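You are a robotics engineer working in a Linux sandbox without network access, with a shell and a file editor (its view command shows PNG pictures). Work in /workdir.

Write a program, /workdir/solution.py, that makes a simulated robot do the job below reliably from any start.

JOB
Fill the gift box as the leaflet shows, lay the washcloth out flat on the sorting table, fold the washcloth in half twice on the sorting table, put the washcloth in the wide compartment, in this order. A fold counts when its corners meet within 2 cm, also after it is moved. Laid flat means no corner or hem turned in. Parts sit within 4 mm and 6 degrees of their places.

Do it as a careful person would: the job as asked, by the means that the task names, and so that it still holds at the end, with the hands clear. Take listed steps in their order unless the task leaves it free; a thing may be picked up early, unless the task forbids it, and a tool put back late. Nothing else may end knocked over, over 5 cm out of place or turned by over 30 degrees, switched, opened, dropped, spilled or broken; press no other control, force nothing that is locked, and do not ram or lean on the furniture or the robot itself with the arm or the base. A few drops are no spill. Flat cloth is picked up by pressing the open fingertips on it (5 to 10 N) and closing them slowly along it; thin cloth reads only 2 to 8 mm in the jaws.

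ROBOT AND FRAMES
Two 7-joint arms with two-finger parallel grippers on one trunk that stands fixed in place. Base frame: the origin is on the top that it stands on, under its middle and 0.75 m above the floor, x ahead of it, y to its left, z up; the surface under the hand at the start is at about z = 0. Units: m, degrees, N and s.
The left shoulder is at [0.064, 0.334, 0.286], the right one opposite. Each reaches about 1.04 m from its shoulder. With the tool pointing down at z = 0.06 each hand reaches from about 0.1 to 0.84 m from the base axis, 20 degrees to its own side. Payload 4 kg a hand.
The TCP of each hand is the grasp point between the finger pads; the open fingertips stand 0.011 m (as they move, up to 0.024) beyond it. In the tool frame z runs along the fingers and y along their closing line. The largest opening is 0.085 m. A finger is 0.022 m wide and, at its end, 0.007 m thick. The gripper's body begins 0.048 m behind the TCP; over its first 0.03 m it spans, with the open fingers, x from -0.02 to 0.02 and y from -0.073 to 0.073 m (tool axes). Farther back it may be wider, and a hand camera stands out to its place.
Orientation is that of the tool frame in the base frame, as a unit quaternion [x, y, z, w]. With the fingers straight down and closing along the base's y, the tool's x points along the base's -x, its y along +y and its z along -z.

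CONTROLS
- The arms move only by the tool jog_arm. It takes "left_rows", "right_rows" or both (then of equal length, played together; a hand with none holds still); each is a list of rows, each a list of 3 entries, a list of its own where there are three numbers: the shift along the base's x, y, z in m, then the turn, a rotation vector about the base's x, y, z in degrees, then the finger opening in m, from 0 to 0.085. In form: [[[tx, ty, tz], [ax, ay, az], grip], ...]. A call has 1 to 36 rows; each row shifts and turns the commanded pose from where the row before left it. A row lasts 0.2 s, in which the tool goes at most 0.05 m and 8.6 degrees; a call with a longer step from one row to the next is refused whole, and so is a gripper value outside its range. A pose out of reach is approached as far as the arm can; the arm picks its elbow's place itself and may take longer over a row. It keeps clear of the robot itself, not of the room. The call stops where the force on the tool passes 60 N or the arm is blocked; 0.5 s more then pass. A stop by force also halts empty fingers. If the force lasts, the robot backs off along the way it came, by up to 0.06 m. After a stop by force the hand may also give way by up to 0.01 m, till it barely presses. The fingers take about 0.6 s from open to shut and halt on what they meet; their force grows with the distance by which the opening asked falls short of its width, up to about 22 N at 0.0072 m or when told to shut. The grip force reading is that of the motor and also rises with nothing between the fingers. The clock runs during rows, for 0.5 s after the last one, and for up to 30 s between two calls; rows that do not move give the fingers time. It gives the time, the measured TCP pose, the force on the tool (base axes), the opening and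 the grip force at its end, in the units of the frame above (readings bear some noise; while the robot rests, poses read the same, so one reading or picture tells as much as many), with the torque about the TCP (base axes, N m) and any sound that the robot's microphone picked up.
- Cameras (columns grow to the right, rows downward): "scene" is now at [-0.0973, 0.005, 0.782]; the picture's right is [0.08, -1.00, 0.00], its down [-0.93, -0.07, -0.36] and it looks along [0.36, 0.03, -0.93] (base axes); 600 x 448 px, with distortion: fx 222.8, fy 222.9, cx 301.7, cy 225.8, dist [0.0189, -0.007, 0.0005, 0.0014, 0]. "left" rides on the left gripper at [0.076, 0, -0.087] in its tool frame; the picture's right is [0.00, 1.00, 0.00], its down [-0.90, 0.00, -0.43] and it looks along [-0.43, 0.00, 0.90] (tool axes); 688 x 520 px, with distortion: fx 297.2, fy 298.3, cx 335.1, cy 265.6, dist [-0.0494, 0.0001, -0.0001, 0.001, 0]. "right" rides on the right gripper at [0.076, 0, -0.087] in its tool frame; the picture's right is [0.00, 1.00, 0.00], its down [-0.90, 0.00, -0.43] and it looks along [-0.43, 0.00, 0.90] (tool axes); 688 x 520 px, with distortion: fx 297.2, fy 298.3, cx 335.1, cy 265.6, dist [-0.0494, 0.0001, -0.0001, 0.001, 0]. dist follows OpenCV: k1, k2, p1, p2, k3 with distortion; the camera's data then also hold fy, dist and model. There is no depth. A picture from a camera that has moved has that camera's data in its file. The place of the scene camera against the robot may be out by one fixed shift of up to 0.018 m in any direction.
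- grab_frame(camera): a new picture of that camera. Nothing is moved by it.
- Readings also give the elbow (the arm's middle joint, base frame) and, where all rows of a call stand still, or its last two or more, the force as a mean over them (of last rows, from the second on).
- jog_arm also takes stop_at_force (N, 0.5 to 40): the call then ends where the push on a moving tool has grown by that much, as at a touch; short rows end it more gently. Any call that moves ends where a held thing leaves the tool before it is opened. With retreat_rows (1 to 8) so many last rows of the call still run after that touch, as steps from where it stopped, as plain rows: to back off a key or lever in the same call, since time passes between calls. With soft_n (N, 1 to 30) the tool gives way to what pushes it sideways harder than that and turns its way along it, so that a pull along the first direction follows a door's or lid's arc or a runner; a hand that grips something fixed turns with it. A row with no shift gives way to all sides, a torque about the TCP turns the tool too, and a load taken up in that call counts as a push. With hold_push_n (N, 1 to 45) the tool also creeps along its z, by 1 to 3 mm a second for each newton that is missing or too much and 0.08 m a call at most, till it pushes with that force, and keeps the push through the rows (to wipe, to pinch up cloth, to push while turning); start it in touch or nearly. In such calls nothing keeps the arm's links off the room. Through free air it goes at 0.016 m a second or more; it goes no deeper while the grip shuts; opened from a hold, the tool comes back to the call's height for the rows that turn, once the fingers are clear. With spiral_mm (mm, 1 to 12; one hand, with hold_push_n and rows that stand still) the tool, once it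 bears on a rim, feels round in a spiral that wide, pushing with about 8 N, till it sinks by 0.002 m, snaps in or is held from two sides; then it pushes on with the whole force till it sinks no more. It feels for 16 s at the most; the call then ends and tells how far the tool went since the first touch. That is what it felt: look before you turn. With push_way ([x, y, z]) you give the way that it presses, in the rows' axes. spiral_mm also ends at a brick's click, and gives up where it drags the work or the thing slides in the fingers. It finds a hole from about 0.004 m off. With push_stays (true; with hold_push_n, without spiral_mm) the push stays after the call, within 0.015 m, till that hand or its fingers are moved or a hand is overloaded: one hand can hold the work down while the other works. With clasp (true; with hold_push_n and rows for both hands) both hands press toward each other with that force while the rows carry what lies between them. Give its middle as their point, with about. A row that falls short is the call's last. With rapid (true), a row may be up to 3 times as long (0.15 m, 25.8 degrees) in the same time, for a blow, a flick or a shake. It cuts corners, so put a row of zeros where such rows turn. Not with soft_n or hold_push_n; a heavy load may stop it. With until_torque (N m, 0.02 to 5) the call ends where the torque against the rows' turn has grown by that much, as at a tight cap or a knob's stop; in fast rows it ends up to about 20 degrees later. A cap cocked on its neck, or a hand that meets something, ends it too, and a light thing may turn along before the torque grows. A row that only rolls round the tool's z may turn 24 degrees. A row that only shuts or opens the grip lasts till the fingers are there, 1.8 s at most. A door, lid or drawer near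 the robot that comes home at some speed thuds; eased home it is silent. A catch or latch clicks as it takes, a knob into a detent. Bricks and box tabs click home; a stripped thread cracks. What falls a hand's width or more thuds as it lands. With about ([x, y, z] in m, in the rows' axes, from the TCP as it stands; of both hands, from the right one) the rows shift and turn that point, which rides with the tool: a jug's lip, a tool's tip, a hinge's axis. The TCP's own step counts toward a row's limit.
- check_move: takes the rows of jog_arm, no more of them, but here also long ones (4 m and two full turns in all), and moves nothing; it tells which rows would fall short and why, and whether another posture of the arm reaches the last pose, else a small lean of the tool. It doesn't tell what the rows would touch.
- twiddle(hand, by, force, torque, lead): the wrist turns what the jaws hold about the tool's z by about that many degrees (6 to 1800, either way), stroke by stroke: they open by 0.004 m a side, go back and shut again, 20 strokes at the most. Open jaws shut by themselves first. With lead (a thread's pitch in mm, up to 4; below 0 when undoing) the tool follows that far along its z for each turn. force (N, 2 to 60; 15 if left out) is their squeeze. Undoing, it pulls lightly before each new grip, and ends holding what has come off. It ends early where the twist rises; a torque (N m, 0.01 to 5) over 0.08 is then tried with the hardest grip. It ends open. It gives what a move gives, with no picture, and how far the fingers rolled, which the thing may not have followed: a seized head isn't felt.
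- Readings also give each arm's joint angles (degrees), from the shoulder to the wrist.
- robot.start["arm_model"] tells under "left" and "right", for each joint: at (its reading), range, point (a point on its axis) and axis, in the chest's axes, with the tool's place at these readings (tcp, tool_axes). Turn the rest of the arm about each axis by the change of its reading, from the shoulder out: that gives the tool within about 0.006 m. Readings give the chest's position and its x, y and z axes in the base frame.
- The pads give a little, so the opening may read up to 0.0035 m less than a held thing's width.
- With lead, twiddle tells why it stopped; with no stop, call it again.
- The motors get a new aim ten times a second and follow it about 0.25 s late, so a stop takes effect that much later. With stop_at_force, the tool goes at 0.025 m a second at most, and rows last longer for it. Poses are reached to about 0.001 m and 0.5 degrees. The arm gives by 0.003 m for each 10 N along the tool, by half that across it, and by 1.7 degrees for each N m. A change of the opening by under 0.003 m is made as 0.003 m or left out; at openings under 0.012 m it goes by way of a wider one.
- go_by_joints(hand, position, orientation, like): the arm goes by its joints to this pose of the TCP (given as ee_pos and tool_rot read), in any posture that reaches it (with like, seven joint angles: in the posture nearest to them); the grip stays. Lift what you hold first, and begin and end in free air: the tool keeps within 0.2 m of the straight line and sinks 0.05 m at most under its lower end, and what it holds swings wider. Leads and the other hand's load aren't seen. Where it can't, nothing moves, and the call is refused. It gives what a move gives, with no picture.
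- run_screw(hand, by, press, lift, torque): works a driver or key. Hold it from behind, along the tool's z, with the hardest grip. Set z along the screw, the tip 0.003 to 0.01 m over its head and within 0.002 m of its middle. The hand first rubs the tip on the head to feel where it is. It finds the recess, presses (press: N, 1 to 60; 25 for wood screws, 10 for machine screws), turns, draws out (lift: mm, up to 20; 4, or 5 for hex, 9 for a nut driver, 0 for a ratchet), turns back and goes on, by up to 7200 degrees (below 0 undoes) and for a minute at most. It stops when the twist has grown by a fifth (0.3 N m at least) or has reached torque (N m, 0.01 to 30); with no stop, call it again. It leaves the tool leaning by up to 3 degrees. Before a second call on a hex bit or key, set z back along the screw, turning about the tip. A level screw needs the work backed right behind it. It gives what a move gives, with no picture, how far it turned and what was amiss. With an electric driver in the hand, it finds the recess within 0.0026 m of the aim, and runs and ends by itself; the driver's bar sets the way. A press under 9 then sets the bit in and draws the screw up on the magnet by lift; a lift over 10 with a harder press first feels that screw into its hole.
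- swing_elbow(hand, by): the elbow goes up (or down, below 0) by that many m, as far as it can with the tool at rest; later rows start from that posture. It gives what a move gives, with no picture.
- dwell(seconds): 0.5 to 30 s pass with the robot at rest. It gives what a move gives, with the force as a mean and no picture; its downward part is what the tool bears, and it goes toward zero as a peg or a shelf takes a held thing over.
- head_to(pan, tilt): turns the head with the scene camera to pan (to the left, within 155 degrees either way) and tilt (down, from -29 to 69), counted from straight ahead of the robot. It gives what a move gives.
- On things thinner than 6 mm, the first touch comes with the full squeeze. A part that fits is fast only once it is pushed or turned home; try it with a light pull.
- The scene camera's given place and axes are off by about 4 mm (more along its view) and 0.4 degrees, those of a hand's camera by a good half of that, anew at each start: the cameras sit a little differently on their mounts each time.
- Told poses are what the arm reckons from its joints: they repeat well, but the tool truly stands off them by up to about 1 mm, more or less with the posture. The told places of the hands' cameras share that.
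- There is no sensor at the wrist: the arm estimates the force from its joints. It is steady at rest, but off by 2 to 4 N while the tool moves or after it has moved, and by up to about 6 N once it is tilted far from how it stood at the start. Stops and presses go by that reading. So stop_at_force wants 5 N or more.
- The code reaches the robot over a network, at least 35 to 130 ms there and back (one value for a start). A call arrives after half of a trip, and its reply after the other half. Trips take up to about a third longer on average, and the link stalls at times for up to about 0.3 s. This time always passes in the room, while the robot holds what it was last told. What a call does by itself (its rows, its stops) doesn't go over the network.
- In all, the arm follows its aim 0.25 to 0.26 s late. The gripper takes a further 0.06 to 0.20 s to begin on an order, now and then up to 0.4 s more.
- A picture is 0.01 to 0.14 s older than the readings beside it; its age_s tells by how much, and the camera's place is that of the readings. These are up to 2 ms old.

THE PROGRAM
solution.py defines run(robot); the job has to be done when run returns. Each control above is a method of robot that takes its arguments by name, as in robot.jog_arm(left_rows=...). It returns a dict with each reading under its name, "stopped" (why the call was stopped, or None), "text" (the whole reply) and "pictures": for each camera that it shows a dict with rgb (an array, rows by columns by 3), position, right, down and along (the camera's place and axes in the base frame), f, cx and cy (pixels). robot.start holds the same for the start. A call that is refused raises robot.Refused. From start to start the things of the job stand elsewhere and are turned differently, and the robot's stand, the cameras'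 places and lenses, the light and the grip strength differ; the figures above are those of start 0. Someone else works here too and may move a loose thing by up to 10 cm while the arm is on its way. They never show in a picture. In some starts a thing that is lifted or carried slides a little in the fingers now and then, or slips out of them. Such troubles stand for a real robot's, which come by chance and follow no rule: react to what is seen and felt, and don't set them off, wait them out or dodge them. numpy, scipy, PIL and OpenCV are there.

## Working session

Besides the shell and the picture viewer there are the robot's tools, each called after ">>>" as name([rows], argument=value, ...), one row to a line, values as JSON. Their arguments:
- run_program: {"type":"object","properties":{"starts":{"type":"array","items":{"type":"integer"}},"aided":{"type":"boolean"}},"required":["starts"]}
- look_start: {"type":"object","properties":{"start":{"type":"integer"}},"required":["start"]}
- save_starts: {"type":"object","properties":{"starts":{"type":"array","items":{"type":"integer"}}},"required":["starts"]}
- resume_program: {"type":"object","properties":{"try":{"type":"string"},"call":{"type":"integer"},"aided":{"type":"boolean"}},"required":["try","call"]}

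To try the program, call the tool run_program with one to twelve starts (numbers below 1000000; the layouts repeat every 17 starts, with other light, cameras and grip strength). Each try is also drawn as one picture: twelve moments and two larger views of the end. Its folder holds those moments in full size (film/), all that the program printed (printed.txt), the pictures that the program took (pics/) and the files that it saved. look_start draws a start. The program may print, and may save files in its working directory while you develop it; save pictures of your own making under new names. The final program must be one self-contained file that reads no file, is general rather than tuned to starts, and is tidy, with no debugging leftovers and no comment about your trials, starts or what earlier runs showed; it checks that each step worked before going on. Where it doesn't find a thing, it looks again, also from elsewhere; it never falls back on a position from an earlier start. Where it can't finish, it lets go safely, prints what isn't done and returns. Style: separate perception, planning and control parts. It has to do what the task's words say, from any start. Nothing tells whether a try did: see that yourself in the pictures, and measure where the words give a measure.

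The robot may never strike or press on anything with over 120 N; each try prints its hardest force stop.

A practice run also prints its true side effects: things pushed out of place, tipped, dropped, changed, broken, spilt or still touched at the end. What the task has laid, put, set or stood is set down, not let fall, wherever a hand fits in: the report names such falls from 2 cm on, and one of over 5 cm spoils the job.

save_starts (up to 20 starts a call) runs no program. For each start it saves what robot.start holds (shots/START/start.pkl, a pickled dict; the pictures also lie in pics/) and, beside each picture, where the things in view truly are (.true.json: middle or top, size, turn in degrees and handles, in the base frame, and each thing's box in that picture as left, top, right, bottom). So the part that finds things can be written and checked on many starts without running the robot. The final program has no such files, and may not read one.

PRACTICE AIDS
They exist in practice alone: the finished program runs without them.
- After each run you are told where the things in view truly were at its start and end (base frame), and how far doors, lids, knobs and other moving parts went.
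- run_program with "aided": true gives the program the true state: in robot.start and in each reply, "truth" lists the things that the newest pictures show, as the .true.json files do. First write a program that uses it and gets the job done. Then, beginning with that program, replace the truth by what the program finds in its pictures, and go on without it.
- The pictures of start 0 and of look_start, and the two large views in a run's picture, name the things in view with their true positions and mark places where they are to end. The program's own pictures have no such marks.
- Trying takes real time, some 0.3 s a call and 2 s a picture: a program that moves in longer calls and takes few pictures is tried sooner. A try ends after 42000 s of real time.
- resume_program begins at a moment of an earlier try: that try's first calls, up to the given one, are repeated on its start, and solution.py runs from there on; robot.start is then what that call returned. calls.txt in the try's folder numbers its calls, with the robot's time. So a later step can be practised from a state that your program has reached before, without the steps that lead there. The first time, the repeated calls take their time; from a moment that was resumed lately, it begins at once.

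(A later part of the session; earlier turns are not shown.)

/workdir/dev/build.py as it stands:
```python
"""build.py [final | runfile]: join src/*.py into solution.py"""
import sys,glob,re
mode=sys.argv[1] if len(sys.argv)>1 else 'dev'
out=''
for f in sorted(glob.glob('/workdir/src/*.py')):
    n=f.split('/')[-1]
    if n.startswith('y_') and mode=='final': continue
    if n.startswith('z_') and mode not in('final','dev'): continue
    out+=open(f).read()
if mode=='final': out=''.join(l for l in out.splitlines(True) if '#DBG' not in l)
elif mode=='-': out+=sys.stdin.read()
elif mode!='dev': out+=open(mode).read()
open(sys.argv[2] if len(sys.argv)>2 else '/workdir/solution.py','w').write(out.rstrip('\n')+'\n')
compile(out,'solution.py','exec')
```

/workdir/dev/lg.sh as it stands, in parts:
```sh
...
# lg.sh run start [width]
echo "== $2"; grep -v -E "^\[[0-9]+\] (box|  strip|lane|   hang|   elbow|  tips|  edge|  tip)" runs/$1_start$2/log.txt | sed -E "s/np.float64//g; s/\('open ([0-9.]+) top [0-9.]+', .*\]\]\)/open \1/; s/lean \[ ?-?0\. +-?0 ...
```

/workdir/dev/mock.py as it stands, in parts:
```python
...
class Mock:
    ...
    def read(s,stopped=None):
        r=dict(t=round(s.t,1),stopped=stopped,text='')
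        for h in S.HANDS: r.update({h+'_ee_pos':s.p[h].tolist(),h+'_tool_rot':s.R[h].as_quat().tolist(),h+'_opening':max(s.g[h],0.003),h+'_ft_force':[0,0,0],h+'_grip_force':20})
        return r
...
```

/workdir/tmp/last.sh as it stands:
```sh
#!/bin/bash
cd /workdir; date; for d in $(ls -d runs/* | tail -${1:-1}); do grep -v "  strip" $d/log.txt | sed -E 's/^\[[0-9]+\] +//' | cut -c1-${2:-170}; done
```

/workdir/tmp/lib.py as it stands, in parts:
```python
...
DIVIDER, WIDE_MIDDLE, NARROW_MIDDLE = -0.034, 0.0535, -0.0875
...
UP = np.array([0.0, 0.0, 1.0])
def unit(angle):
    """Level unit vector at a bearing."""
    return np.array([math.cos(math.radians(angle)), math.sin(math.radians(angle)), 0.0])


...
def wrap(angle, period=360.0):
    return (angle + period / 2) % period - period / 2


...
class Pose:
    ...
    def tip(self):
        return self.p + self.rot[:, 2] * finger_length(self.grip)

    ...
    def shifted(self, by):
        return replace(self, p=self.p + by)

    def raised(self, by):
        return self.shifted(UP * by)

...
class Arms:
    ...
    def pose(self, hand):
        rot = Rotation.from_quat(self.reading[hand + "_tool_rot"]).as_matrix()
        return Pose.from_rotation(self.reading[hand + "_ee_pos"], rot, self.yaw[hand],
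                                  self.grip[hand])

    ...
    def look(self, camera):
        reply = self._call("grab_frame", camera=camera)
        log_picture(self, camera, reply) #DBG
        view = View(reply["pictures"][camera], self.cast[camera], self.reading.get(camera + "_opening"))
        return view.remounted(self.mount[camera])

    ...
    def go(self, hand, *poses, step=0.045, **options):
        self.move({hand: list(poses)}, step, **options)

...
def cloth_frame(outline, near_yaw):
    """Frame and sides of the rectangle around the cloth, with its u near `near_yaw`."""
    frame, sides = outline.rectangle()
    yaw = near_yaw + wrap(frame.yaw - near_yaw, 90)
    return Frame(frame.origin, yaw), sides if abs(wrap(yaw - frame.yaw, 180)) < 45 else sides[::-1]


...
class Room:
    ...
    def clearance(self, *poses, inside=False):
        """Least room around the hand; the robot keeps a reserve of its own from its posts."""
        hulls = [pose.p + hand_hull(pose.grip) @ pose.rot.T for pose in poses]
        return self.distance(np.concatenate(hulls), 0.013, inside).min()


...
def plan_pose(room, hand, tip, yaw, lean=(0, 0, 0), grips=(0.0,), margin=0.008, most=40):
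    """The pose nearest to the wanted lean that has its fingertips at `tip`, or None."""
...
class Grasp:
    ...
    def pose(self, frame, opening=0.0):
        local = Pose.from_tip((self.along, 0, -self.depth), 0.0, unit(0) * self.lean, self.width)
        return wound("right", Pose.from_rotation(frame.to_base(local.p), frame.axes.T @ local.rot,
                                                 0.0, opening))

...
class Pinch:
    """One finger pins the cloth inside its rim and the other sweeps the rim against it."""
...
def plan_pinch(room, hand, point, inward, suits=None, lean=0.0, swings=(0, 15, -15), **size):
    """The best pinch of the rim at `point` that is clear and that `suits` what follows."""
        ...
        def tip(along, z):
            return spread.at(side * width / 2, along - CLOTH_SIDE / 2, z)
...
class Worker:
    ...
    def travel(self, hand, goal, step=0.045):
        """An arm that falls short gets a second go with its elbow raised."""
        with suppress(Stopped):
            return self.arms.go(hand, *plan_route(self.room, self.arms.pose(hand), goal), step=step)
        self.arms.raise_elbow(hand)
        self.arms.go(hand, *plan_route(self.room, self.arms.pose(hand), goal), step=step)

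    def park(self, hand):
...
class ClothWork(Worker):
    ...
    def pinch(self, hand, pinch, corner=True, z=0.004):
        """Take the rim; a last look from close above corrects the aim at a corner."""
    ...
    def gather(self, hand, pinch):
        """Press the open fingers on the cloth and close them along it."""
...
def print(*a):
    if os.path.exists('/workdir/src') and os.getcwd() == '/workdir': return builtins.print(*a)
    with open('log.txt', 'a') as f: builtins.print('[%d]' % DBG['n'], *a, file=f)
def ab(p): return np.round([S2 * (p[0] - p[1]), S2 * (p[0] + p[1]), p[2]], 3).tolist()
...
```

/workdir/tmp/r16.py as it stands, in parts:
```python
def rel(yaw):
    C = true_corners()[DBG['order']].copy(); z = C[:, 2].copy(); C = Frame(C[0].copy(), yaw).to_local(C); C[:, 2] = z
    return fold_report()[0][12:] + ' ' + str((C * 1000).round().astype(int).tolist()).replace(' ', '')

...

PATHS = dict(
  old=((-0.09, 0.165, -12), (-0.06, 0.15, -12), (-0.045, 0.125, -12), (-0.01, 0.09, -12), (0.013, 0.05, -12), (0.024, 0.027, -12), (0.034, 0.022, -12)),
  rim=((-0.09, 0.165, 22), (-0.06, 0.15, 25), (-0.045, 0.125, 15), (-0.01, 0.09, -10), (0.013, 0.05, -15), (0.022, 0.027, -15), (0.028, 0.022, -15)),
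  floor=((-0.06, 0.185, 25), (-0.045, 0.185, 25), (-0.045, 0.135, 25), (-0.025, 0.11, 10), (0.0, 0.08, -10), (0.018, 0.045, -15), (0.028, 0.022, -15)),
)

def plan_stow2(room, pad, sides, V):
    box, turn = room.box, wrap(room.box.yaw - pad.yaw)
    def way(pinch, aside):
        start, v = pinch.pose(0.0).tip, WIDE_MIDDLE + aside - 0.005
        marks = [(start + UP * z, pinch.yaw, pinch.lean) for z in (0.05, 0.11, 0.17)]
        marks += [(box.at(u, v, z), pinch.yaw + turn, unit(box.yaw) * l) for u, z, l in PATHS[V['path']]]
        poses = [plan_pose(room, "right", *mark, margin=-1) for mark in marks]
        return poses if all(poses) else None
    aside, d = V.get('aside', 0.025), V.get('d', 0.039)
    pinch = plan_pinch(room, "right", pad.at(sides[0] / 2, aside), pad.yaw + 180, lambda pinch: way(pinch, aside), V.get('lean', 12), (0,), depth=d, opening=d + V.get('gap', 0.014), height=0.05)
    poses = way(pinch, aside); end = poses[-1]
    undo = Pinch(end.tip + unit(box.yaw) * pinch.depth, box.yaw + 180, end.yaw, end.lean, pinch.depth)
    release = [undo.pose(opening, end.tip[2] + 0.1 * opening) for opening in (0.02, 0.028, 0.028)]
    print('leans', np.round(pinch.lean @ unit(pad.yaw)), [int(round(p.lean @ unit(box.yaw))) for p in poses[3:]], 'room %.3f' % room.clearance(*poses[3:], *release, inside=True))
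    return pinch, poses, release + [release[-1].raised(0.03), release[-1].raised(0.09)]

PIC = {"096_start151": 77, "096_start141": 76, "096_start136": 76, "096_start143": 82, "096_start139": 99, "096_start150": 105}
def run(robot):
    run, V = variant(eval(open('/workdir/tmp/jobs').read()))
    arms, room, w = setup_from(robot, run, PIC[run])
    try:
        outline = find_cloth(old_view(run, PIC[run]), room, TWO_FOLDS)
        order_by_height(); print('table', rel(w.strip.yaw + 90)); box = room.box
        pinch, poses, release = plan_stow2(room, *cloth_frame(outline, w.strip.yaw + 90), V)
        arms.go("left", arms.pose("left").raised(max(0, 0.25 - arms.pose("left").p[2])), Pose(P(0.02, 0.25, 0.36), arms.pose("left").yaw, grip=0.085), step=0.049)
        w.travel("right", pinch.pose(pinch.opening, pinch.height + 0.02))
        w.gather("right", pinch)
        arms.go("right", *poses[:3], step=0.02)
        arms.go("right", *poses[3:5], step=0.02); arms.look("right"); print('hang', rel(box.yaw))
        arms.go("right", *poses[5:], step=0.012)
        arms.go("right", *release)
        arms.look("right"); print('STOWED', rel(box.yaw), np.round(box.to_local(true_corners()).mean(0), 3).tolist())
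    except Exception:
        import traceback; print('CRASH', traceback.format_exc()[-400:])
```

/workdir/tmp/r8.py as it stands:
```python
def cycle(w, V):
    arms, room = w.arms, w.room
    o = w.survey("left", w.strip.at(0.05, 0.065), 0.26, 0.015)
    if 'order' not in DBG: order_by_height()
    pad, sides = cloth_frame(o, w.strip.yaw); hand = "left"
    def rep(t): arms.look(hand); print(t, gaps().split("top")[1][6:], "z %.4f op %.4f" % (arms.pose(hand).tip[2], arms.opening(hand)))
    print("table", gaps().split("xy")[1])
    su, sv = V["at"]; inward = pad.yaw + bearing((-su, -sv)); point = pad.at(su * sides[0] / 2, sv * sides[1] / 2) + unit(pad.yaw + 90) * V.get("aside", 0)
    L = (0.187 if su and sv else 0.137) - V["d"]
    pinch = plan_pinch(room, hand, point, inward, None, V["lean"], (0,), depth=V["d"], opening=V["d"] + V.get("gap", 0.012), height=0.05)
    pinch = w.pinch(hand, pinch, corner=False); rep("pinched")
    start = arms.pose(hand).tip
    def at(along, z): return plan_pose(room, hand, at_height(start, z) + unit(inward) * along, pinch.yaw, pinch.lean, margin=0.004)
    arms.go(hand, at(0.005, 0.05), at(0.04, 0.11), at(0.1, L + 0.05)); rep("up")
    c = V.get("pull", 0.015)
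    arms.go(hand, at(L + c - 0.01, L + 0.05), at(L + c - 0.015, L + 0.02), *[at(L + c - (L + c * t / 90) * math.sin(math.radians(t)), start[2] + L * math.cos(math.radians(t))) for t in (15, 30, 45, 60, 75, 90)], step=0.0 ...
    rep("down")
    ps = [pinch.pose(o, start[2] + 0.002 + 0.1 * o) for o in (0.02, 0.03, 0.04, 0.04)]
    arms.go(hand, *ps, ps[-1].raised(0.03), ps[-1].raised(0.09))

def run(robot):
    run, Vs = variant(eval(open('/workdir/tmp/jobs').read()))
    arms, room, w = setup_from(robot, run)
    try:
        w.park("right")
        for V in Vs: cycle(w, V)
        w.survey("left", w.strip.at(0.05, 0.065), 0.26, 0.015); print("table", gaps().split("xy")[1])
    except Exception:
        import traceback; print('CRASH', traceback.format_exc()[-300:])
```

>>> resume_program(try="096_start151", call=289, aided=true)

```text
start 151: the program ran to its end; ended at 504 s after 11 calls; force stops 0; side effects: none; picture: runs/107_start151/film.png
truly, at the start (base frame, m): long strip middle [0.566, -0.481, 0.028], turned -45.0 degrees; short strip middle [0.495, -0.551, 0.028], turned -45.0 degrees; short strip middle [0.531, -0.516, 0.028], turned -45.0 degrees; pink jar middle [0.453, -0.597, 0.04], turned -7.0 degrees; yellow jar middle [0.468, -0.726, 0.04], turned 151.0 degrees; green jar middle [0.4, -0.544, 0.04], turned -32.0 degrees; purple jar middle [0.347, -0.598, 0.04], turned -107.0 degrees; orange jar middle [0.507, -0.65, 0.04], turned 18.0 degrees; blue jar middle [0.4, -0.651, 0.04], turned -82.0 degrees; washcloth middle [0.074, -0.16, 0.022], its own corners [[0.108, -0.195, 0.003], [0.073, -0.082, 0.006], [0.002, -0.173, 0.032], [0.076, -0.266, 0.003]], 29% lying open; sorting table top [0.362, -0.189, 0.0],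 turned -45.0 degrees; wide compartment top [0.365, -0.381, 0.01], turned -45.0 degrees; gift leaflet middle [0.462, -0.073, 0.133], turned -45.0 degrees; gift box middle [0.328, -0.419, 0.031], turned -45.0 degrees; gift board middle [0.407, -0.498, 0.01], turned -45.0 degrees
truly, at the end (base frame, m): long strip middle [0.266, -0.481, 0.03], turned -45.0 degrees; short strip middle [0.246, -0.46, 0.03], turned -135.0 degrees; short strip middle [0.286, -0.502, 0.03], turned -136.0 degrees; pink jar middle [0.246, -0.421, 0.043], turned -7.0 degrees; yellow jar middle [0.283, -0.461, 0.043], turned 149.0 degrees; green jar middle [0.325, -0.503, 0.043], turned -33.0 degrees; purple jar middle [0.206, -0.458, 0.043], turned -109.0 degrees; orange jar middle [0.247, -0.5, 0.043], turned 17.0 degrees; blue jar middle [0.288, -0.543, 0.043], turned -79.0 degrees; washcloth middle [0.37, -0.382, 0.028], its own corners [[0.413, -0.332, 0.015], [0.429, -0.389, 0.012], [0.368, -0.295, 0.017], [0.403, -0.323, 0.013]], 25% lying open; sorting table top [0.362, -0.189, 0.0], turned -45.0 degrees; wide compartment top [0.366, -0.382, 0.01], turned -45.0 degrees; gift box middle [0.328, -0.42, 0.031], turned -45.0 degrees; gift board middle [0.407, -0.498, 0.01], turned -45.0 degrees; gift leaflet middle [0.462, -0.073, 0.133], turned -45.0 degrees; teal t-shirt middle [0.607, -0.788, 0.037], its own corners (two of the hem, then the upper outer ends) [[0.662, -0.845, 0.002], [0.603, -0.801, 0.001], [0.638, -0.688, 0.001], [0.586, -0.885, 0.001]], the middle of its top edge [0.557, -0.72, 0.005], 19% lying open
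truly, parts that move: left drawer of the table slides from 0 (shut) to 310 (open) mm: 0 at the start, 0 to 0 on the way, 0 at the end; right drawer of the table slides from 0 (shut) to 310 (open) mm: 0 at the start, 0 to 0 on the way, 0 at the end
```

>>> resume_program(try="096_start151", call=289, aided=true)

```text
start 151: the program ran to its end; ended at 504 s after 11 calls; force stops 0; side effects: none; picture: runs/108_start151/film.png
truly, at the start (base frame, m): long strip middle [0.566, -0.481, 0.028], turned -45.0 degrees; short strip middle [0.495, -0.551, 0.028], turned -45.0 degrees; short strip middle [0.531, -0.516, 0.028], turned -45.0 degrees; pink jar middle [0.453, -0.597, 0.04], turned -7.0 degrees; yellow jar middle [0.468, -0.726, 0.04], turned 151.0 degrees; green jar middle [0.4, -0.544, 0.04], turned -32.0 degrees; purple jar middle [0.347, -0.598, 0.04], turned -107.0 degrees; orange jar middle [0.507, -0.65, 0.04], turned 18.0 degrees; blue jar middle [0.4, -0.651, 0.04], turned -82.0 degrees; washcloth middle [0.074, -0.16, 0.022], its own corners [[0.108, -0.195, 0.003], [0.073, -0.082, 0.006], [0.002, -0.173, 0.032], [0.076, -0.266, 0.003]], 29% lying open; sorting table top [0.362, -0.189, 0.0], turned -45.0 degrees; wide compartment top [0.365, -0.381, 0.01], turned -45.0 degrees; gift leaflet middle [0.462, -0.073, 0.133], turned -45.0 degrees; gift box middle [0.328, -0.419, 0.031], turned -45.0 degrees; gift board middle [0.407, -0.498, 0.01], turned -45.0 degrees
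truly, at the end (base frame, m): long strip middle [0.268, -0.483, 0.03], turned -45.0 degrees; short strip middle [0.247, -0.462, 0.03], turned -136.0 degrees; short strip middle [0.288, -0.503, 0.03], turned -136.0 degrees; pink jar middle [0.247, -0.423, 0.043], turned -7.0 degrees; yellow jar middle [0.284, -0.463, 0.043], turned 149.0 degrees; green jar middle [0.326, -0.504, 0.043], turned -33.0 degrees; purple jar middle [0.208, -0.46, 0.043], turned -109.0 degrees; orange jar middle [0.249, -0.501, 0.043], turned 17.0 degrees; blue jar middle [0.289, -0.545, 0.043], turned -79.0 degrees; washcloth middle [0.365, -0.391, 0.028], its own corners [[0.391, -0.327, 0.015], [0.4, -0.345, 0.014], [0.345, -0.303, 0.021], [0.388, -0.319, 0.013]], 25% lying open; sorting table top [0.362, -0.189, 0.0], turned -45.0 degrees; wide compartment top [0.368, -0.384, 0.01], turned -45.0 degrees; gift box middle [0.33, -0.422, 0.031], turned -45.0 degrees; gift board middle [0.408, -0.5, 0.01], turned -45.0 degrees; gift leaflet middle [0.462, -0.073, 0.133], turned -45.0 degrees; teal t-shirt middle [0.607, -0.788, 0.037], its own corners (two of the hem, then the upper outer ends) [[0.662, -0.845, 0.002], [0.603, -0.801, 0.001], [0.638, -0.688, 0.001], [0.586, -0.885, 0.001]], the middle of its top edge [0.557, -0.72, 0.005], 19% lying open
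truly, parts that move: left drawer of the table slides from 0 (shut) to 310 (open) mm: 0 at the start, 0 to 0 on the way, 0 at the end; right drawer of the table slides from 0 (shut) to 310 (open) mm: 0 at the start, 0 to 0 on the way, 0 at the end
```

>>> resume_program(try="096_start151", call=289, aided=true)

```text
start 151: the program ran to its end; ended at 504 s after 11 calls; force stops 0; side effects: none; picture: runs/109_start151/film.png
truly, at the start (base frame, m): long strip middle [0.566, -0.481, 0.028], turned -45.0 degrees; short strip middle [0.495, -0.551, 0.028], turned -45.0 degrees; short strip middle [0.531, -0.516, 0.028], turned -45.0 degrees; pink jar middle [0.453, -0.597, 0.04], turned -7.0 degrees; yellow jar middle [0.468, -0.726, 0.04], turned 151.0 degrees; green jar middle [0.4, -0.544, 0.04], turned -32.0 degrees; purple jar middle [0.347, -0.598, 0.04], turned -107.0 degrees; orange jar middle [0.507, -0.65, 0.04], turned 18.0 degrees; blue jar middle [0.4, -0.651, 0.04], turned -82.0 degrees; washcloth middle [0.074, -0.16, 0.022], its own corners [[0.108, -0.195, 0.003], [0.073, -0.082, 0.006], [0.002, -0.173, 0.032], [0.076, -0.266, 0.003]], 29% lying open; sorting table top [0.362, -0.189, 0.0], turned -45.0 degrees; wide compartment top [0.365, -0.381, 0.01], turned -45.0 degrees; gift leaflet middle [0.462, -0.073, 0.133], turned -45.0 degrees; gift box middle [0.328, -0.419, 0.031], turned -45.0 degrees; gift board middle [0.407, -0.498, 0.01], turned -45.0 degrees
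truly, at the end (base frame, m): long strip middle [0.267, -0.482, 0.03], turned -45.0 degrees; short strip middle [0.247, -0.461, 0.03], turned -136.0 degrees; short strip middle [0.287, -0.503, 0.03], turned -136.0 degrees; pink jar middle [0.247, -0.422, 0.043], turned -7.0 degrees; yellow jar middle [0.284, -0.462, 0.043], turned 149.0 degrees; green jar middle [0.325, -0.502, 0.043], turned -33.0 degrees; purple jar middle [0.207, -0.459, 0.043], turned -109.0 degrees; orange jar middle [0.248, -0.5, 0.043], turned 17.0 degrees; blue jar middle [0.288, -0.543, 0.043], turned -79.0 degrees; washcloth middle [0.363, -0.362, 0.027], its own corners [[0.379, -0.287, 0.021], [0.379, -0.276, 0.028], [0.367, -0.281, 0.038], [0.371, -0.278, 0.021]], 24% lying open; sorting table top [0.362, -0.189, 0.0], turned -45.0 degrees; wide compartment top [0.368, -0.383, 0.01], turned -45.0 degrees; gift box middle [0.33, -0.421, 0.031], turned -45.0 degrees; gift board middle [0.408, -0.5, 0.01], turned -45.0 degrees; gift leaflet middle [0.462, -0.073, 0.133], turned -45.0 degrees; teal t-shirt middle [0.607, -0.788, 0.037], its own corners (two of the hem, then the upper outer ends) [[0.662, -0.845, 0.002], [0.603, -0.801, 0.001], [0.638, -0.688, 0.001], [0.586, -0.885, 0.001]], the middle of its top edge [0.557, -0.72, 0.005], 19% lying open
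truly, parts that move: left drawer of the table slides from 0 (shut) to 310 (open) mm: 0 at the start, 0 to 0 on the way, 0 at the end; right drawer of the table slides from 0 (shut) to 310 (open) mm: 0 at the start, 0 to 0 on the way, 0 at the end
```

```bash
/workdir/tmp/last.sh 3
```

```text
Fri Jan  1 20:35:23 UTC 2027
('096_start151', {'path': 'floor', 'lean': 20})
table xy 0.013 top 0.038 [[0,0,4],[2,1,9],[-6,4,8],[-4,-9,27]]
leans -20.0 [25, 25, 25, 10, -10, -15, -15] room -0.000
pinched right z 0.0119 op 0.014 gf 21.3 lean [-13. -15.   0.] c0:94mm
hang xy 0.029 top 0.209 [[0,0,93],[-8,-1,98],[-7,0,91],[-25,-11,89]]
STOWED xy 0.071 top 0.057 [[0,0,12],[-52,29,15],[-65,28,13],[-110,23,16]] [-0.006, 0.113, 0.014]
('096_start151', {'path': 'floor', 'lean': 12, 'aside': 0.0})
table xy 0.013 top 0.038 [[0,0,4],[2,1,9],[-6,4,8],[-4,-9,27]]
leans -12.0 [25, 25, 20, 10, -10, -15, -15] room -0.000
pinched right z 0.0082 op 0.0104 gf 20.9 lean [-8. -9.  0.] c0:110mm
hang xy 0.024 top 0.203 [[0,0,61],[-12,8,84],[-9,12,75],[-23,-6,81]]
STOWED xy 0.070 top 0.055 [[0,0,14],[-19,6,15],[-27,10,13],[-69,-9,21]] [-0.029, 0.106, 0.016]
('096_start151', {'path': 'rim', 'lean': 12, 'aside': 0.045})
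table xy 0.013 top 0.038 [[0,0,4],[2,1,9],[-6,4,8],[-4,-9,27]]
leans -12.0 [22, 25, 15, -10, -15, -15, -15] room -0.000
pinched right z 0.0083 op 0.0104 gf 21.0 lean [-8. -9.  0.] c0:91mm
hang xy 0.034 top 0.174 [[0,0,62],[0,-18,68],[-4,-23,61],[-23,-25,67]]
STOWED xy 0.014 top 0.070 [[0,0,28],[8,-8,21],[-4,-7,21],[-5,-12,38]] [-0.065, 0.131, 0.027]
```

```bash
cd /workdir && for d in runs/06[6-9]* runs/07* runs/08[01]* runs/08[5-9]* runs/09[0-5]*; do echo "# $(basename $d) $(head -1 $d/log.txt | sed -E "s/^\[0\] //; s/[' ]//g" | cut -c1-210)"; grep -E "table|STOWED|TUCKED|free" $d/log.txt | sed -E 's/^\[[0-9]+\] +//; s/gap3d [0-9.]+ //; s/top [0-9.]+//; s/, /,/g; s/ +/ /g' | cut -c1-78 | tr '\n' '|' | cut -c1-330; echo; done 2>/dev/null | cut -c1-330
```

```text
# 066_start125 {run:065_start125}
table xy 0.014 [[0,0,3],[-10,5,7],[-11,4,13],[0,13,30]]|STOWED xy 0.027 [[0,0,13],[-4,0,20],[3,11,25],[20,12,39]] [-0.068,-0.024,0.013|

# 067_start125 {run:065_start125,aside:-0.03}
table xy 0.014 [[0,0,3],[-10,5,7],[-11,4,13],[0,13,30]]|STOWED xy 0.030 [[0,0,13],[-4,7,22],[8,9,24],[26,6,40]] [-0.075,-0.016,0.013]|

# 068_start130 {run:065_start130}
table xy 0.011 [[0,0,3],[-1,-5,8],[-8,-1,8],[2,3,28]]|STOWED xy 0.022 [[0,0,13],[-4,-4,18],[-22,4,22],[-2,-4,38]] [-0.045,-0.006,0.0|

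# 069_start130 {run:065_start130,aside:-0.03}
table xy 0.011 [[0,0,3],[-1,-5,8],[-8,-1,8],[2,3,28]]|STOWED xy 0.016 [[0,0,13],[-2,-4,18],[-13,-1,21],[2,-5,38]] [-0.045,-0.011,0.0|

# 070_start130 (065_start130,[{at:(-1,-1),d:0.045,lean:10},{at:(-1,-1),d:0.045,lean:10}])
table 0.011 [[0,0,3],[-1,-5,8],[-8,-1,8],[2,3,28]]|table 0.039 [[0,0,10],[-33,10,9],[-37,12,13],[-25,15,34]]|table 0.090 [[0,0,11],[-81,19,7],[-89,15,10],[-80,17,30]]|

# 071_start130 (065_start130,[{at:(1,1),d:0.045,lean:10},{at:(1,1),d:0.045,lean:10}])
table 0.011 [[0,0,3],[-1,-5,8],[-8,-1,8],[2,3,28]]|table 0.031 [[0,0,3],[-17,-4,3],[-31,3,4],[-7,1,29]]|table 0.033 [[0,0,3],[-21,1,3],[-32,8,3],[-1,3,29]]|

# 072_start125 (065_start125,[{at:(-1,-1),d:0.045,lean:10},{at:(-1,-1),d:0.045,lean:10}])
table 0.014 [[0,0,3],[-10,5,7],[-11,4,13],[0,13,30]]|table 0.019 [[0,0,5],[-15,10,13],[-16,10,19],[-4,17,35]]|table 0.087 [[0,0,9],[-82,28,5],[-82,28,11],[-72,34,26]]|

# 073_start125 (065_start125,[{at:(1,1),d:0.045,lean:10},{at:(1,1),d:0.045,lean:10}])
table 0.014 [[0,0,3],[-10,5,7],[-11,4,13],[0,13,30]]|table 0.093 [[0,0,3],[-67,-50,4],[-85,-38,3],[-68,-41,27]]|

# 074_start130 (065_start130,{overs:(0,0.008,0.016),inset:0.05,yaw:135,grip:0.03,z:0.013})
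STOWED xy 0.024 [[0,0,13],[0,-5,18],[-21,7,17],[-3,1,40]] [-0.046,-0.011,0.013|free 0.021 [[0,0,13],[5,-1,20],[-7,16,13],[2,1,47]] [-0.076,-0.03,0.013] [0.52|free 0.018 [[0,0,13],[6,-1,19],[-6,13,13],[1,-1,50]] [-0.079,-0.031,0.013] [0.|free 0.023 [[0,0,12],[5,-1,17],[-5,14,13],[13,0,63]] [-0.08,-0.032,0.012] [0.5|

# 075_start125 (065_start125,{overs:(0,0.008,0.016),inset:0.05,yaw:135,grip:0.03,z:0.013})
STOWED xy 0.019 [[0,0,13],[1,3,19],[4,1,24],[19,2,40]] [-0.067,-0.015,0.013]|free 0.016 [[0,0,13],[0,4,19],[0,-1,23],[15,-2,41]] [-0.083,-0.025,0.013] [0.5|free 0.017 [[0,0,13],[0,4,19],[0,-3,22],[15,-5,46]] [-0.085,-0.027,0.013] [0.5|free 0.031 [[0,0,12],[0,4,18],[2,-4,19],[29,-6,60]] [-0.085,-0.027,0.012] [0.5|

# 076_start125 {run:065_start125,aside:-0.035,lean:8,d:0.045,path:[(-0.1,0.165),(-0.07,0.15),(-0.055,0.125),(-0.02,0.09),(0.003,0.05),(0.014,0.027),(0.028,0.022)]}
table xy 0.014 [[0,0,3],[-10,5,7],[-11,4,13],[0,13,30]]|STOWED xy 0.023 [[0,0,13],[-4,5,18],[2,-2,18],[18,-1,41]] [-0.064,-0.028,0.013|

# 077_start125 {run:065_start125,aside:-0.035,lean:8,d:0.035,path:[(-0.1,0.165),(-0.07,0.15),(-0.055,0.125),(-0.02,0.09),(0.003,0.05),(0.014,0.027),(0.028,0.022)]}
table xy 0.014 [[0,0,3],[-10,5,7],[-11,4,13],[0,13,30]]|STOWED xy 0.019 [[0,0,13],[-7,3,18],[-5,-2,21],[12,4,39]] [-0.062,-0.029,0.013|

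# 078_start130 {run:065_start130,aside:-0.035,lean:8,d:0.045,path:[(-0.1,0.165),(-0.07,0.15),(-0.055,0.125),(-0.02,0.09),(0.003,0.05),(0.014,0.027),(0.028,0.022)]}
table xy 0.011 [[0,0,3],[-1,-5,8],[-8,-1,8],[2,3,28]]|STOWED xy 0.020 [[0,0,13],[2,-1,19],[-3,5,23],[17,1,38]] [-0.056,-0.028,0.013]|

# 079_start130 {run:065_start130,aside:-0.035,lean:8,d:0.035,path:[(-0.1,0.165),(-0.07,0.15),(-0.055,0.125),(-0.02,0.09),(0.003,0.05),(0.014,0.027),(0.028,0.022)]}
table xy 0.011 [[0,0,3],[-1,-5,8],[-8,-1,8],[2,3,28]]|STOWED xy 0.019 [[0,0,13],[-4,-2,18],[-9,2,21],[9,-5,38]] [-0.059,-0.016,0.013|

# 080_start125 {run:065_start125,aside:-0.035,lean:8,d:0.035,path:[(-0.1,0.165,-8),(-0.07,0.15,-8),(-0.055,0.125,-8),(-0.02,0.09,0),(0.0,0.05,10),(0.012,0.028,20),(0.026,0.023,20)]}
table xy 0.014 [[0,0,3],[-10,5,7],[-11,4,13],[0,13,30]]|STOWED xy 0.025 [[0,0,13],[-10,5,18],[-10,0,22],[15,1,45]] [-0.062,-0.03,0.013|

# 081_start130 {run:065_start130,aside:-0.035,lean:8,d:0.035,path:[(-0.1,0.165,-8),(-0.07,0.15,-8),(-0.055,0.125,-8),(-0.02,0.09,0),(0.0,0.05,10),(0.012,0.028,20),(0.026,0.023,20)]}
table xy 0.011 [[0,0,3],[-1,-5,8],[-8,-1,8],[2,3,28]]|STOWED xy 0.016 [[0,0,13],[-3,-1,18],[-9,3,20],[7,-1,38]] [-0.054,-0.02,0.013]|

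# 085_start127 065_start127

# 086_start127 {run:065_start127,aside:0.035}
table ('xy 0.012 ',[[0,0,4],[-3,0,9],[-8,2,13],[4,5,27]])|STOWED ('xy 0.020 ',[[0,0,17],[-1,17,19],[-4,15,24],[2,20,37]]) [-0.059,0.13,0|

# 087_start125 {run:065_start125,aside:0.035}
table ('xy 0.014 ',[[0,0,3],[-10,5,7],[-11,4,13],[0,13,30]])|STOWED ('xy 0.032 ',[[0,0,14],[-1,16,20],[0,14,25],[2,32,39]]) [-0.065,0.136,0|

# 088_start130 {run:065_start130,aside:0.035}
table ('xy 0.011 ',[[0,0,3],[-1,-5,8],[-8,-1,8],[2,3,28]])|STOWED ('xy 0.016 ',[[0,0,13],[-4,-3,17],[-4,5,24],[8,9,38]]) [-0.064,0.133,0.|

# 089_start127 {run:065_start127,aside:0.015,dv:-0.008}
table ('xy 0.012 ',[[0,0,4],[-3,0,9],[-8,2,13],[4,5,27]])|STOWED ('xy 0.027 ',[[0,0,17],[-18,20,15],[-19,14,19],[-16,22,36]]) [-0.062,0.|TUCKED 0.005 ('xy 0.016 ',[[0,0,16],[-15,2,28],[-16,-1,33],[-13,8,50]]) [-0.08|

# 090_start125 {run:065_start125,aside:0.015,dv:-0.008}
table ('xy 0.014 ',[[0,0,3],[-10,5,7],[-11,4,13],[0,13,30]])|STOWED ('xy 0.019 ',[[0,0,3],[-18,-6,13],[-100,60,34],[-100,79,38]]) [-0.089,0|TUCKED 0.005 ('xy 0.026 ',[[0,0,87],[-21,14,97],[-98,50,13],[-98,67,29]]) [-0.|

# 091_start130 {run:065_start130,aside:0.015,dv:-0.008}
table ('xy 0.011 ',[[0,0,3],[-1,-5,8],[-8,-1,8],[2,3,28]])|STOWED ('xy 0.015 ',[[0,0,13],[-6,-4,17],[-7,-4,23],[1,9,37]]) [-0.068,0.112,0|TUCKED 0.005 ('xy 0.014 ',[[0,0,13],[-8,-1,18],[-8,-1,24],[6,4,48]]) [-0.082,0|

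# 092_start127 {run:065_start127,aside:0.035,dv:-0.01,lean:16,d:0.04}
table ('xy 0.012 ',[[0,0,4],[-3,0,9],[-8,2,13],[4,5,27]])|STOWED ('xy 0.018 ',[[0,0,15],[-13,11,14],[-15,10,20],[-6,11,34]]) [-0.053,0.1|TUCKED 0.005 ('xy 0.016 ',[[0,0,13],[-16,1,34],[-14,-1,40],[-1,-2,65]]) [-0.08|

# 093_start125 {run:065_start125,aside:0.035,dv:-0.01,lean:16,d:0.04}
table ('xy 0.014 ',[[0,0,3],[-10,5,7],[-11,4,13],[0,13,30]])|STOWED ('xy 0.027 ',[[0,0,13],[-14,16,17],[-12,13,22],[-6,27,39]]) [-0.067,0.1|TUCKED 0.005 ('xy 0.016 ',[[0,0,13],[-13,3,30],[-11,1,35],[-4,15,50]]) [-0.08,|

# 094_start130 {run:065_start130,aside:0.035,dv:-0.01,lean:16,d:0.04}
table ('xy 0.011 ',[[0,0,3],[-1,-5,8],[-8,-1,8],[2,3,28]])|STOWED ('xy 0.018 ',[[0,0,13],[-7,1,17],[-7,3,23],[5,14,37]]) [-0.064,0.122,0.|TUCKED 0.005 ('xy 0.018 ',[[0,0,13],[-7,1,18],[-8,1,25],[10,4,48]]) [-0.082,0.|

# 095_start125 065_start125
```

```bash
cd /workdir && python3 - <<'E'
s=open('/workdir/tmp/r8.py').read()
s=s.replace('w.strip.at(0.05, 0.065), 0.26, 0.015','w.strip.at(0.035, 0.065), 0.26, 0.02').replace('''        w.park("right")\n''','')
s=s.replace('''    pinch = w.pinch(hand, pinch, corner=False); rep("pinched")''','''    w.travel(hand, pinch.pose(pinch.opening, 0.07)); pinch = w.gather(hand, pinch); rep("pinched")''')
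s=s.replace('''; rep("up")''','').replace('''    rep("down")\n''','')
s=s.replace("(0.02, 0.03, 0.04, 0.04)]","(0.02, 0.028, 0.028)]")
open('/workdir/tmp/r8.py','w').write(s)
E
echo 0 > tmp/count; echo '[("096_start151",[dict(at=(-1,0),aside=-0.015,d=0.039,gap=0.016,lean=12)]*3)]' > tmp/jobs; cat tmp/head.py tmp/r8.py | python3 dev/build.py -
```

```text
(no output)
```

>>> resume_program(try="096_start151", call=289, aided=true)

```text
start 151: the program ran to its end; ended at 525 s after 32 calls; force stops 0; side effects: none; picture: runs/110_start151/film.png
truly, at the start (base frame, m): long strip middle [0.566, -0.481, 0.028], turned -45.0 degrees; short strip middle [0.495, -0.551, 0.028], turned -45.0 degrees; short strip middle [0.531, -0.516, 0.028], turned -45.0 degrees; pink jar middle [0.453, -0.597, 0.04], turned -7.0 degrees; yellow jar middle [0.468, -0.726, 0.04], turned 151.0 degrees; green jar middle [0.4, -0.544, 0.04], turned -32.0 degrees; purple jar middle [0.347, -0.598, 0.04], turned -107.0 degrees; orange jar middle [0.507, -0.65, 0.04], turned 18.0 degrees; blue jar middle [0.4, -0.651, 0.04], turned -82.0 degrees; washcloth middle [0.074, -0.16, 0.022], its own corners [[0.108, -0.195, 0.003], [0.073, -0.082, 0.006], [0.002, -0.173, 0.032], [0.076, -0.266, 0.003]], 29% lying open; sorting table top [0.362, -0.189, 0.0], turned -45.0 degrees; wide compartment top [0.365, -0.381, 0.01], turned -45.0 degrees; gift leaflet middle [0.462, -0.073, 0.133], turned -45.0 degrees; gift box middle [0.328, -0.419, 0.031], turned -45.0 degrees; gift board middle [0.407, -0.498, 0.01], turned -45.0 degrees
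truly, at the end (base frame, m): long strip middle [0.265, -0.481, 0.03], turned -45.0 degrees; short strip middle [0.245, -0.46, 0.03], turned -135.0 degrees; short strip middle [0.286, -0.502, 0.03], turned -135.0 degrees; pink jar middle [0.245, -0.421, 0.043], turned -7.0 degrees; yellow jar middle [0.282, -0.461, 0.043], turned 149.0 degrees; green jar middle [0.324, -0.502, 0.043], turned -33.0 degrees; purple jar middle [0.205, -0.459, 0.043], turned -109.0 degrees; orange jar middle [0.247, -0.5, 0.043], turned 17.0 degrees; blue jar middle [0.287, -0.543, 0.043], turned -79.0 degrees; washcloth middle [0.194, -0.181, 0.012], its own corners [[0.107, -0.172, 0.003], [0.109, -0.192, 0.006], [0.111, -0.186, 0.027], [0.102, -0.172, 0.007]], 27% lying open; sorting table top [0.362, -0.189, 0.0], turned -45.0 degrees; wide compartment top [0.365, -0.382, 0.01], turned -45.0 degrees; gift leaflet middle [0.462, -0.073, 0.133], turned -45.0 degrees; gift box middle [0.327, -0.419, 0.031], turned -45.0 degrees; left drawer of the table middle [0.027, -0.1, -0.095], slid to 0.0 (shut 0.0, open 0.31); gift board middle [0.407, -0.498, 0.01], turned -45.0 degrees
truly, parts that move: left drawer of the table slides from 0 (shut) to 310 (open) mm: 0 at the start, 0 to 0 on the way, 0 at the end; right drawer of the table slides from 0 (shut) to 310 (open) mm: 0 at the start, 0 to 0 on the way, 0 at the end
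```

```bash
/workdir/tmp/last.sh 1
```

```text
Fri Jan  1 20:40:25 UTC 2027
('096_start151', [{'at': (-1, 0), 'aside': -0.015, 'd': 0.039, 'gap': 0.016, 'lean': 12}, {'at': (-1, 0), 'aside': -0.015, 'd': 0.039, 'gap': 0.016, 'lean': 12}, {'at': (
table  0.013 top 0.038 [[0, 0, 4], [-1, 2, 9], [-4, -6, 8], [9, -3, 27]]
pinched left z 0.0082 op 0.0152 gf 21.7 lean [ 9. -8.  0.] c0:56mm
pinched  [[0, 0, 7], [2, 1, 19], [1, -7, 22], [41, -2, 47]] z 0.0087 op 0.0152
table  0.014 top 0.037 [[0, 0, 3], [-11, 5, 4], [-12, -4, 4], [0, -4, 27]]
pinched left z 0.0084 op 0.0128 gf 21.7 lean [ 9. -8.  0.] c1:53mm
pinched  [[0, 0, 19], [-6, 10, 24], [-12, 2, 25], [30, 5, 45]] z 0.0095 op 0.0128
table  0.018 top 0.037 [[0, 0, 6], [-14, 12, 3], [-16, 6, 6], [0, 5, 27]]
pinched left z 0.0084 op 0.0116 gf 22.2 lean [ 9. -8.  0.] c2:56mm
pinched  [[0, 0, 13], [0, 10, 20], [-5, 7, 23], [37, 4, 45]] z 0.0092 op 0.0116
table  0.021 top 0.037 [[0, 0, 6], [-16, 13, 3], [-19, 10, 7], [-3, 6, 27]]
```

```bash
cd /workdir && python3 - <<'E'
s=open('/workdir/tmp/r16.py').read()
i=s.index('PATHS = dict('); j=s.index('PIC = {')
s=s[:i]+'''PATHS = dict(
  old=((-0.09, 0.165, -12), (-0.06, 0.15, -12), (-0.045, 0.125, -12), (-0.01, 0.09, -12), (0.013, 0.05, -12), (0.024, 0.027, -12), (0.03, 0.022, -12)),
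  low=((-0.09, 0.165, -12), (-0.06, 0.15, -12), (-0.045, 0.125, -12), (-0.01, 0.09, -12), (0.013, 0.05, -12), (0.022, 0.027, -12), (0.026, 0.02, -12)),
)

def plan_stow2(room, pad, sides, V):
    box = room.box
    turn = wrap(box.yaw + 180 - pad.yaw) if V.get('flip') else wrap(box.yaw - pad.yaw + 180) - 180
    def way(pinch, aside):
        start, v = pinch.pose(0.0).tip, WIDE_MIDDLE + (-aside if V.get('flip') else aside)
        marks = [(start + UP * z + unit(pinch.inward) * along, pinch.yaw, pinch.lean) for along, z in ((0.005, 0.05), (0.04, 0.11), (0.08, 0.17))]
        marks += [(box.at(u, v, z), pinch.yaw + turn, unit(box.yaw) * l) for u, z, l in PATHS[V['path']]]
        poses = [plan_pose(room, "right", *mark, margin=-1) for mark in marks]
        return poses if all(poses) else None
    aside, d = V.get('aside', 0.015), V.get('d', 0.039)
    pinch = plan_pinch(room, "right", pad.at(sides[0] / 2, aside), pad.yaw + 180, lambda pinch: way(pinch, aside), V.get('lean', 12), (0,), depth=d, opening=d + V.get('gap', 0.016), height=0.05)
    poses = way(pinch, aside); end = poses[-1]
    undo = Pinch(end.tip + unit(box.yaw) * pinch.depth, box.yaw + 180, end.yaw, end.lean, pinch.depth)
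    release = [undo.pose(opening, end.tip[2] + 0.1 * opening) for opening in (0.02, 0.028, 0.028)]
    print('yaw %.0f %.0f' % (pinch.yaw, end.yaw), 'lean', ab(pinch.lean), 'room %.3f' % room.clearance(*poses[3:], *release, inside=True))
    return pinch, poses, release + [release[-1].raised(0.03), release[-1].raised(0.09)]

'''+s[j:]
s=s.replace("rel(w.strip.yaw + 90)","rel(w.strip.yaw + 180)").replace("cloth_frame(outline, w.strip.yaw + 90)","cloth_frame(outline, w.strip.yaw + 180)")
s=s.replace('''arms.go("right", *poses[3:5], step=0.02); arms.look("right"); print('hang', rel(box.yaw))''','''arms.go("right", *poses[3:5], step=0.02)''')
s=s.replace('''arms.look("right"); print('STOWED', ''','''arms.go("right", release[-1].shifted(UP * 0.06)); arms.look("right"); print('STOWED', ''')
open('/workdir/tmp/r17.py','w').write(s)
E
echo 0 > tmp/count; echo '[("096_start151",dict(path="old")),("096_start151",dict(path="old",flip=1))]' > tmp/jobs; cat tmp/head.py tmp/r17.py | python3 dev/build.py -
```

```text
(no output)
```

>>> resume_program(try="096_start151", call=289, aided=true)

```text
start 151: the program ran to its end; ended at 513 s after 12 calls; force stops 0; side effects: none; picture: runs/111_start151/film.png
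truly, at the start (base frame, m): long strip middle [0.566, -0.481, 0.028], turned -45.0 degrees; short strip middle [0.495, -0.551, 0.028], turned -45.0 degrees; short strip middle [0.531, -0.516, 0.028], turned -45.0 degrees; pink jar middle [0.453, -0.597, 0.04], turned -7.0 degrees; yellow jar middle [0.468, -0.726, 0.04], turned 151.0 degrees; green jar middle [0.4, -0.544, 0.04], turned -32.0 degrees; purple jar middle [0.347, -0.598, 0.04], turned -107.0 degrees; orange jar middle [0.507, -0.65, 0.04], turned 18.0 degrees; blue jar middle [0.4, -0.651, 0.04], turned -82.0 degrees; washcloth middle [0.074, -0.16, 0.022], its own corners [[0.108, -0.195, 0.003], [0.073, -0.082, 0.006], [0.002, -0.173, 0.032], [0.076, -0.266, 0.003]], 29% lying open; sorting table top [0.362, -0.189, 0.0], turned -45.0 degrees; wide compartment top [0.365, -0.381, 0.01], turned -45.0 degrees; gift leaflet middle [0.462, -0.073, 0.133], turned -45.0 degrees; gift box middle [0.328, -0.419, 0.031], turned -45.0 degrees; gift board middle [0.407, -0.498, 0.01], turned -45.0 degrees
truly, at the end (base frame, m): long strip middle [0.266, -0.481, 0.03], turned -45.0 degrees; short strip middle [0.246, -0.46, 0.03], turned -135.0 degrees; short strip middle [0.286, -0.502, 0.03], turned -136.0 degrees; pink jar middle [0.246, -0.421, 0.043], turned -7.0 degrees; yellow jar middle [0.283, -0.461, 0.043], turned 149.0 degrees; green jar middle [0.325, -0.502, 0.043], turned -33.0 degrees; purple jar middle [0.206, -0.458, 0.043], turned -109.0 degrees; orange jar middle [0.247, -0.499, 0.043], turned 17.0 degrees; blue jar middle [0.287, -0.543, 0.043], turned -79.0 degrees; washcloth middle [0.368, -0.378, 0.023], its own corners [[0.452, -0.391, 0.013], [0.443, -0.379, 0.013], [0.451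, -0.367, 0.036], [0.459, -0.381, 0.013]], 27% lying open; sorting table top [0.362, -0.189, 0.0], turned -45.0 degrees; wide compartment top [0.366, -0.382, 0.01], turned -45.0 degrees; gift box middle [0.328, -0.42, 0.031], turned -45.0 degrees; gift board middle [0.407, -0.498, 0.01], turned -45.0 degrees; gift leaflet middle [0.462, -0.073, 0.133], turned -45.0 degrees
truly, parts that move: left drawer of the table slides from 0 (shut) to 310 (open) mm: 0 at the start, 0 to 0 on the way, 0 at the end; right drawer of the table slides from 0 (shut) to 310 (open) mm: 0 at the start, 0 to 0 on the way, 0 at the end
```

>>> resume_program(try="096_start151", call=289, aided=true)

```text
start 151: the program ran to its end; ended at 507 s after 11 calls; force stops 0; side effects: none; picture: runs/112_start151/film.png
truly, at the start (base frame, m): long strip middle [0.566, -0.481, 0.028], turned -45.0 degrees; short strip middle [0.495, -0.551, 0.028], turned -45.0 degrees; short strip middle [0.531, -0.516, 0.028], turned -45.0 degrees; pink jar middle [0.453, -0.597, 0.04], turned -7.0 degrees; yellow jar middle [0.468, -0.726, 0.04], turned 151.0 degrees; green jar middle [0.4, -0.544, 0.04], turned -32.0 degrees; purple jar middle [0.347, -0.598, 0.04], turned -107.0 degrees; orange jar middle [0.507, -0.65, 0.04], turned 18.0 degrees; blue jar middle [0.4, -0.651, 0.04], turned -82.0 degrees; washcloth middle [0.074, -0.16, 0.022], its own corners [[0.108, -0.195, 0.003], [0.073, -0.082, 0.006], [0.002, -0.173, 0.032], [0.076, -0.266, 0.003]], 29% lying open; sorting table top [0.362, -0.189, 0.0], turned -45.0 degrees; wide compartment top [0.365, -0.381, 0.01], turned -45.0 degrees; gift leaflet middle [0.462, -0.073, 0.133], turned -45.0 degrees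; gift box middle [0.328, -0.419, 0.031], turned -45.0 degrees; gift board middle [0.407, -0.498, 0.01], turned -45.0 degrees
truly, at the end (base frame, m): long strip middle [0.266, -0.481, 0.03], turned -45.0 degrees; short strip middle [0.245, -0.46, 0.03], turned -135.0 degrees; short strip middle [0.286, -0.502, 0.03], turned -135.0 degrees; pink jar middle [0.245, -0.421, 0.043], turned -7.0 degrees; yellow jar middle [0.283, -0.461, 0.043], turned 149.0 degrees; green jar middle [0.324, -0.502, 0.043], turned -33.0 degrees; purple jar middle [0.206, -0.459, 0.043], turned -109.0 degrees; orange jar middle [0.247, -0.5, 0.043], turned 17.0 degrees; blue jar middle [0.287, -0.543, 0.043], turned -79.0 degrees; washcloth middle [0.366, -0.385, 0.021], its own corners [[0.373, -0.464, 0.029], [0.344, -0.444, 0.032], [0.377, -0.482, 0.013], [0.376, -0.482, 0.033]], 29% lying open; sorting table top [0.362, -0.189, 0.0], turned -45.0 degrees; wide compartment top [0.365, -0.382, 0.01], turned -45.0 degrees; gift box middle [0.328, -0.42, 0.031], turned -45.0 degrees; gift board middle [0.407, -0.498, 0.01], turned -45.0 degrees; gift leaflet middle [0.462, -0.073, 0.133], turned -45.0 degrees
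truly, parts that move: left drawer of the table slides from 0 (shut) to 310 (open) mm: 0 at the start, 0 to 0 on the way, 0 at the end; right drawer of the table slides from 0 (shut) to 310 (open) mm: 0 at the start, 0 to 0 on the way, 0 at the end
```

```bash
/workdir/tmp/last.sh 2
```

```text
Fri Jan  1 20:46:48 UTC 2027
('096_start151', {'path': 'old'})
table xy 0.013 top 0.038 [[0,0,4],[1,-2,9],[4,6,8],[-9,4,27]]
yaw 410 225 lean [12.803, -8.949, 0.0] room -0.001
pinched right z 0.0099 op 0.0132 gf 20.7 lean [  3. -15.   0.] c0:56mm
STOWED xy 0.024 top 0.052 [[0,0,13],[15,-2,13],[13,10,13],[-3,14,36]] [0.06, 0.116, 0.019]
('096_start151', {'path': 'old', 'flip': 1})
table xy 0.013 top 0.038 [[0,0,4],[1,-2,9],[4,6,8],[-9,4,27]]
yaw 230 225 lean [12.803, -8.949, 0.0] room -0.001
pinched right z 0.0098 op 0.0128 gf 20.0 lean [  3. -15.   0.] c0:57mm
STOWED xy 0.050 top 0.052 [[0,0,32],[35,6,29],[49,-4,33],[50,-4,13]] [0.063, -0.006, 0.027]
```

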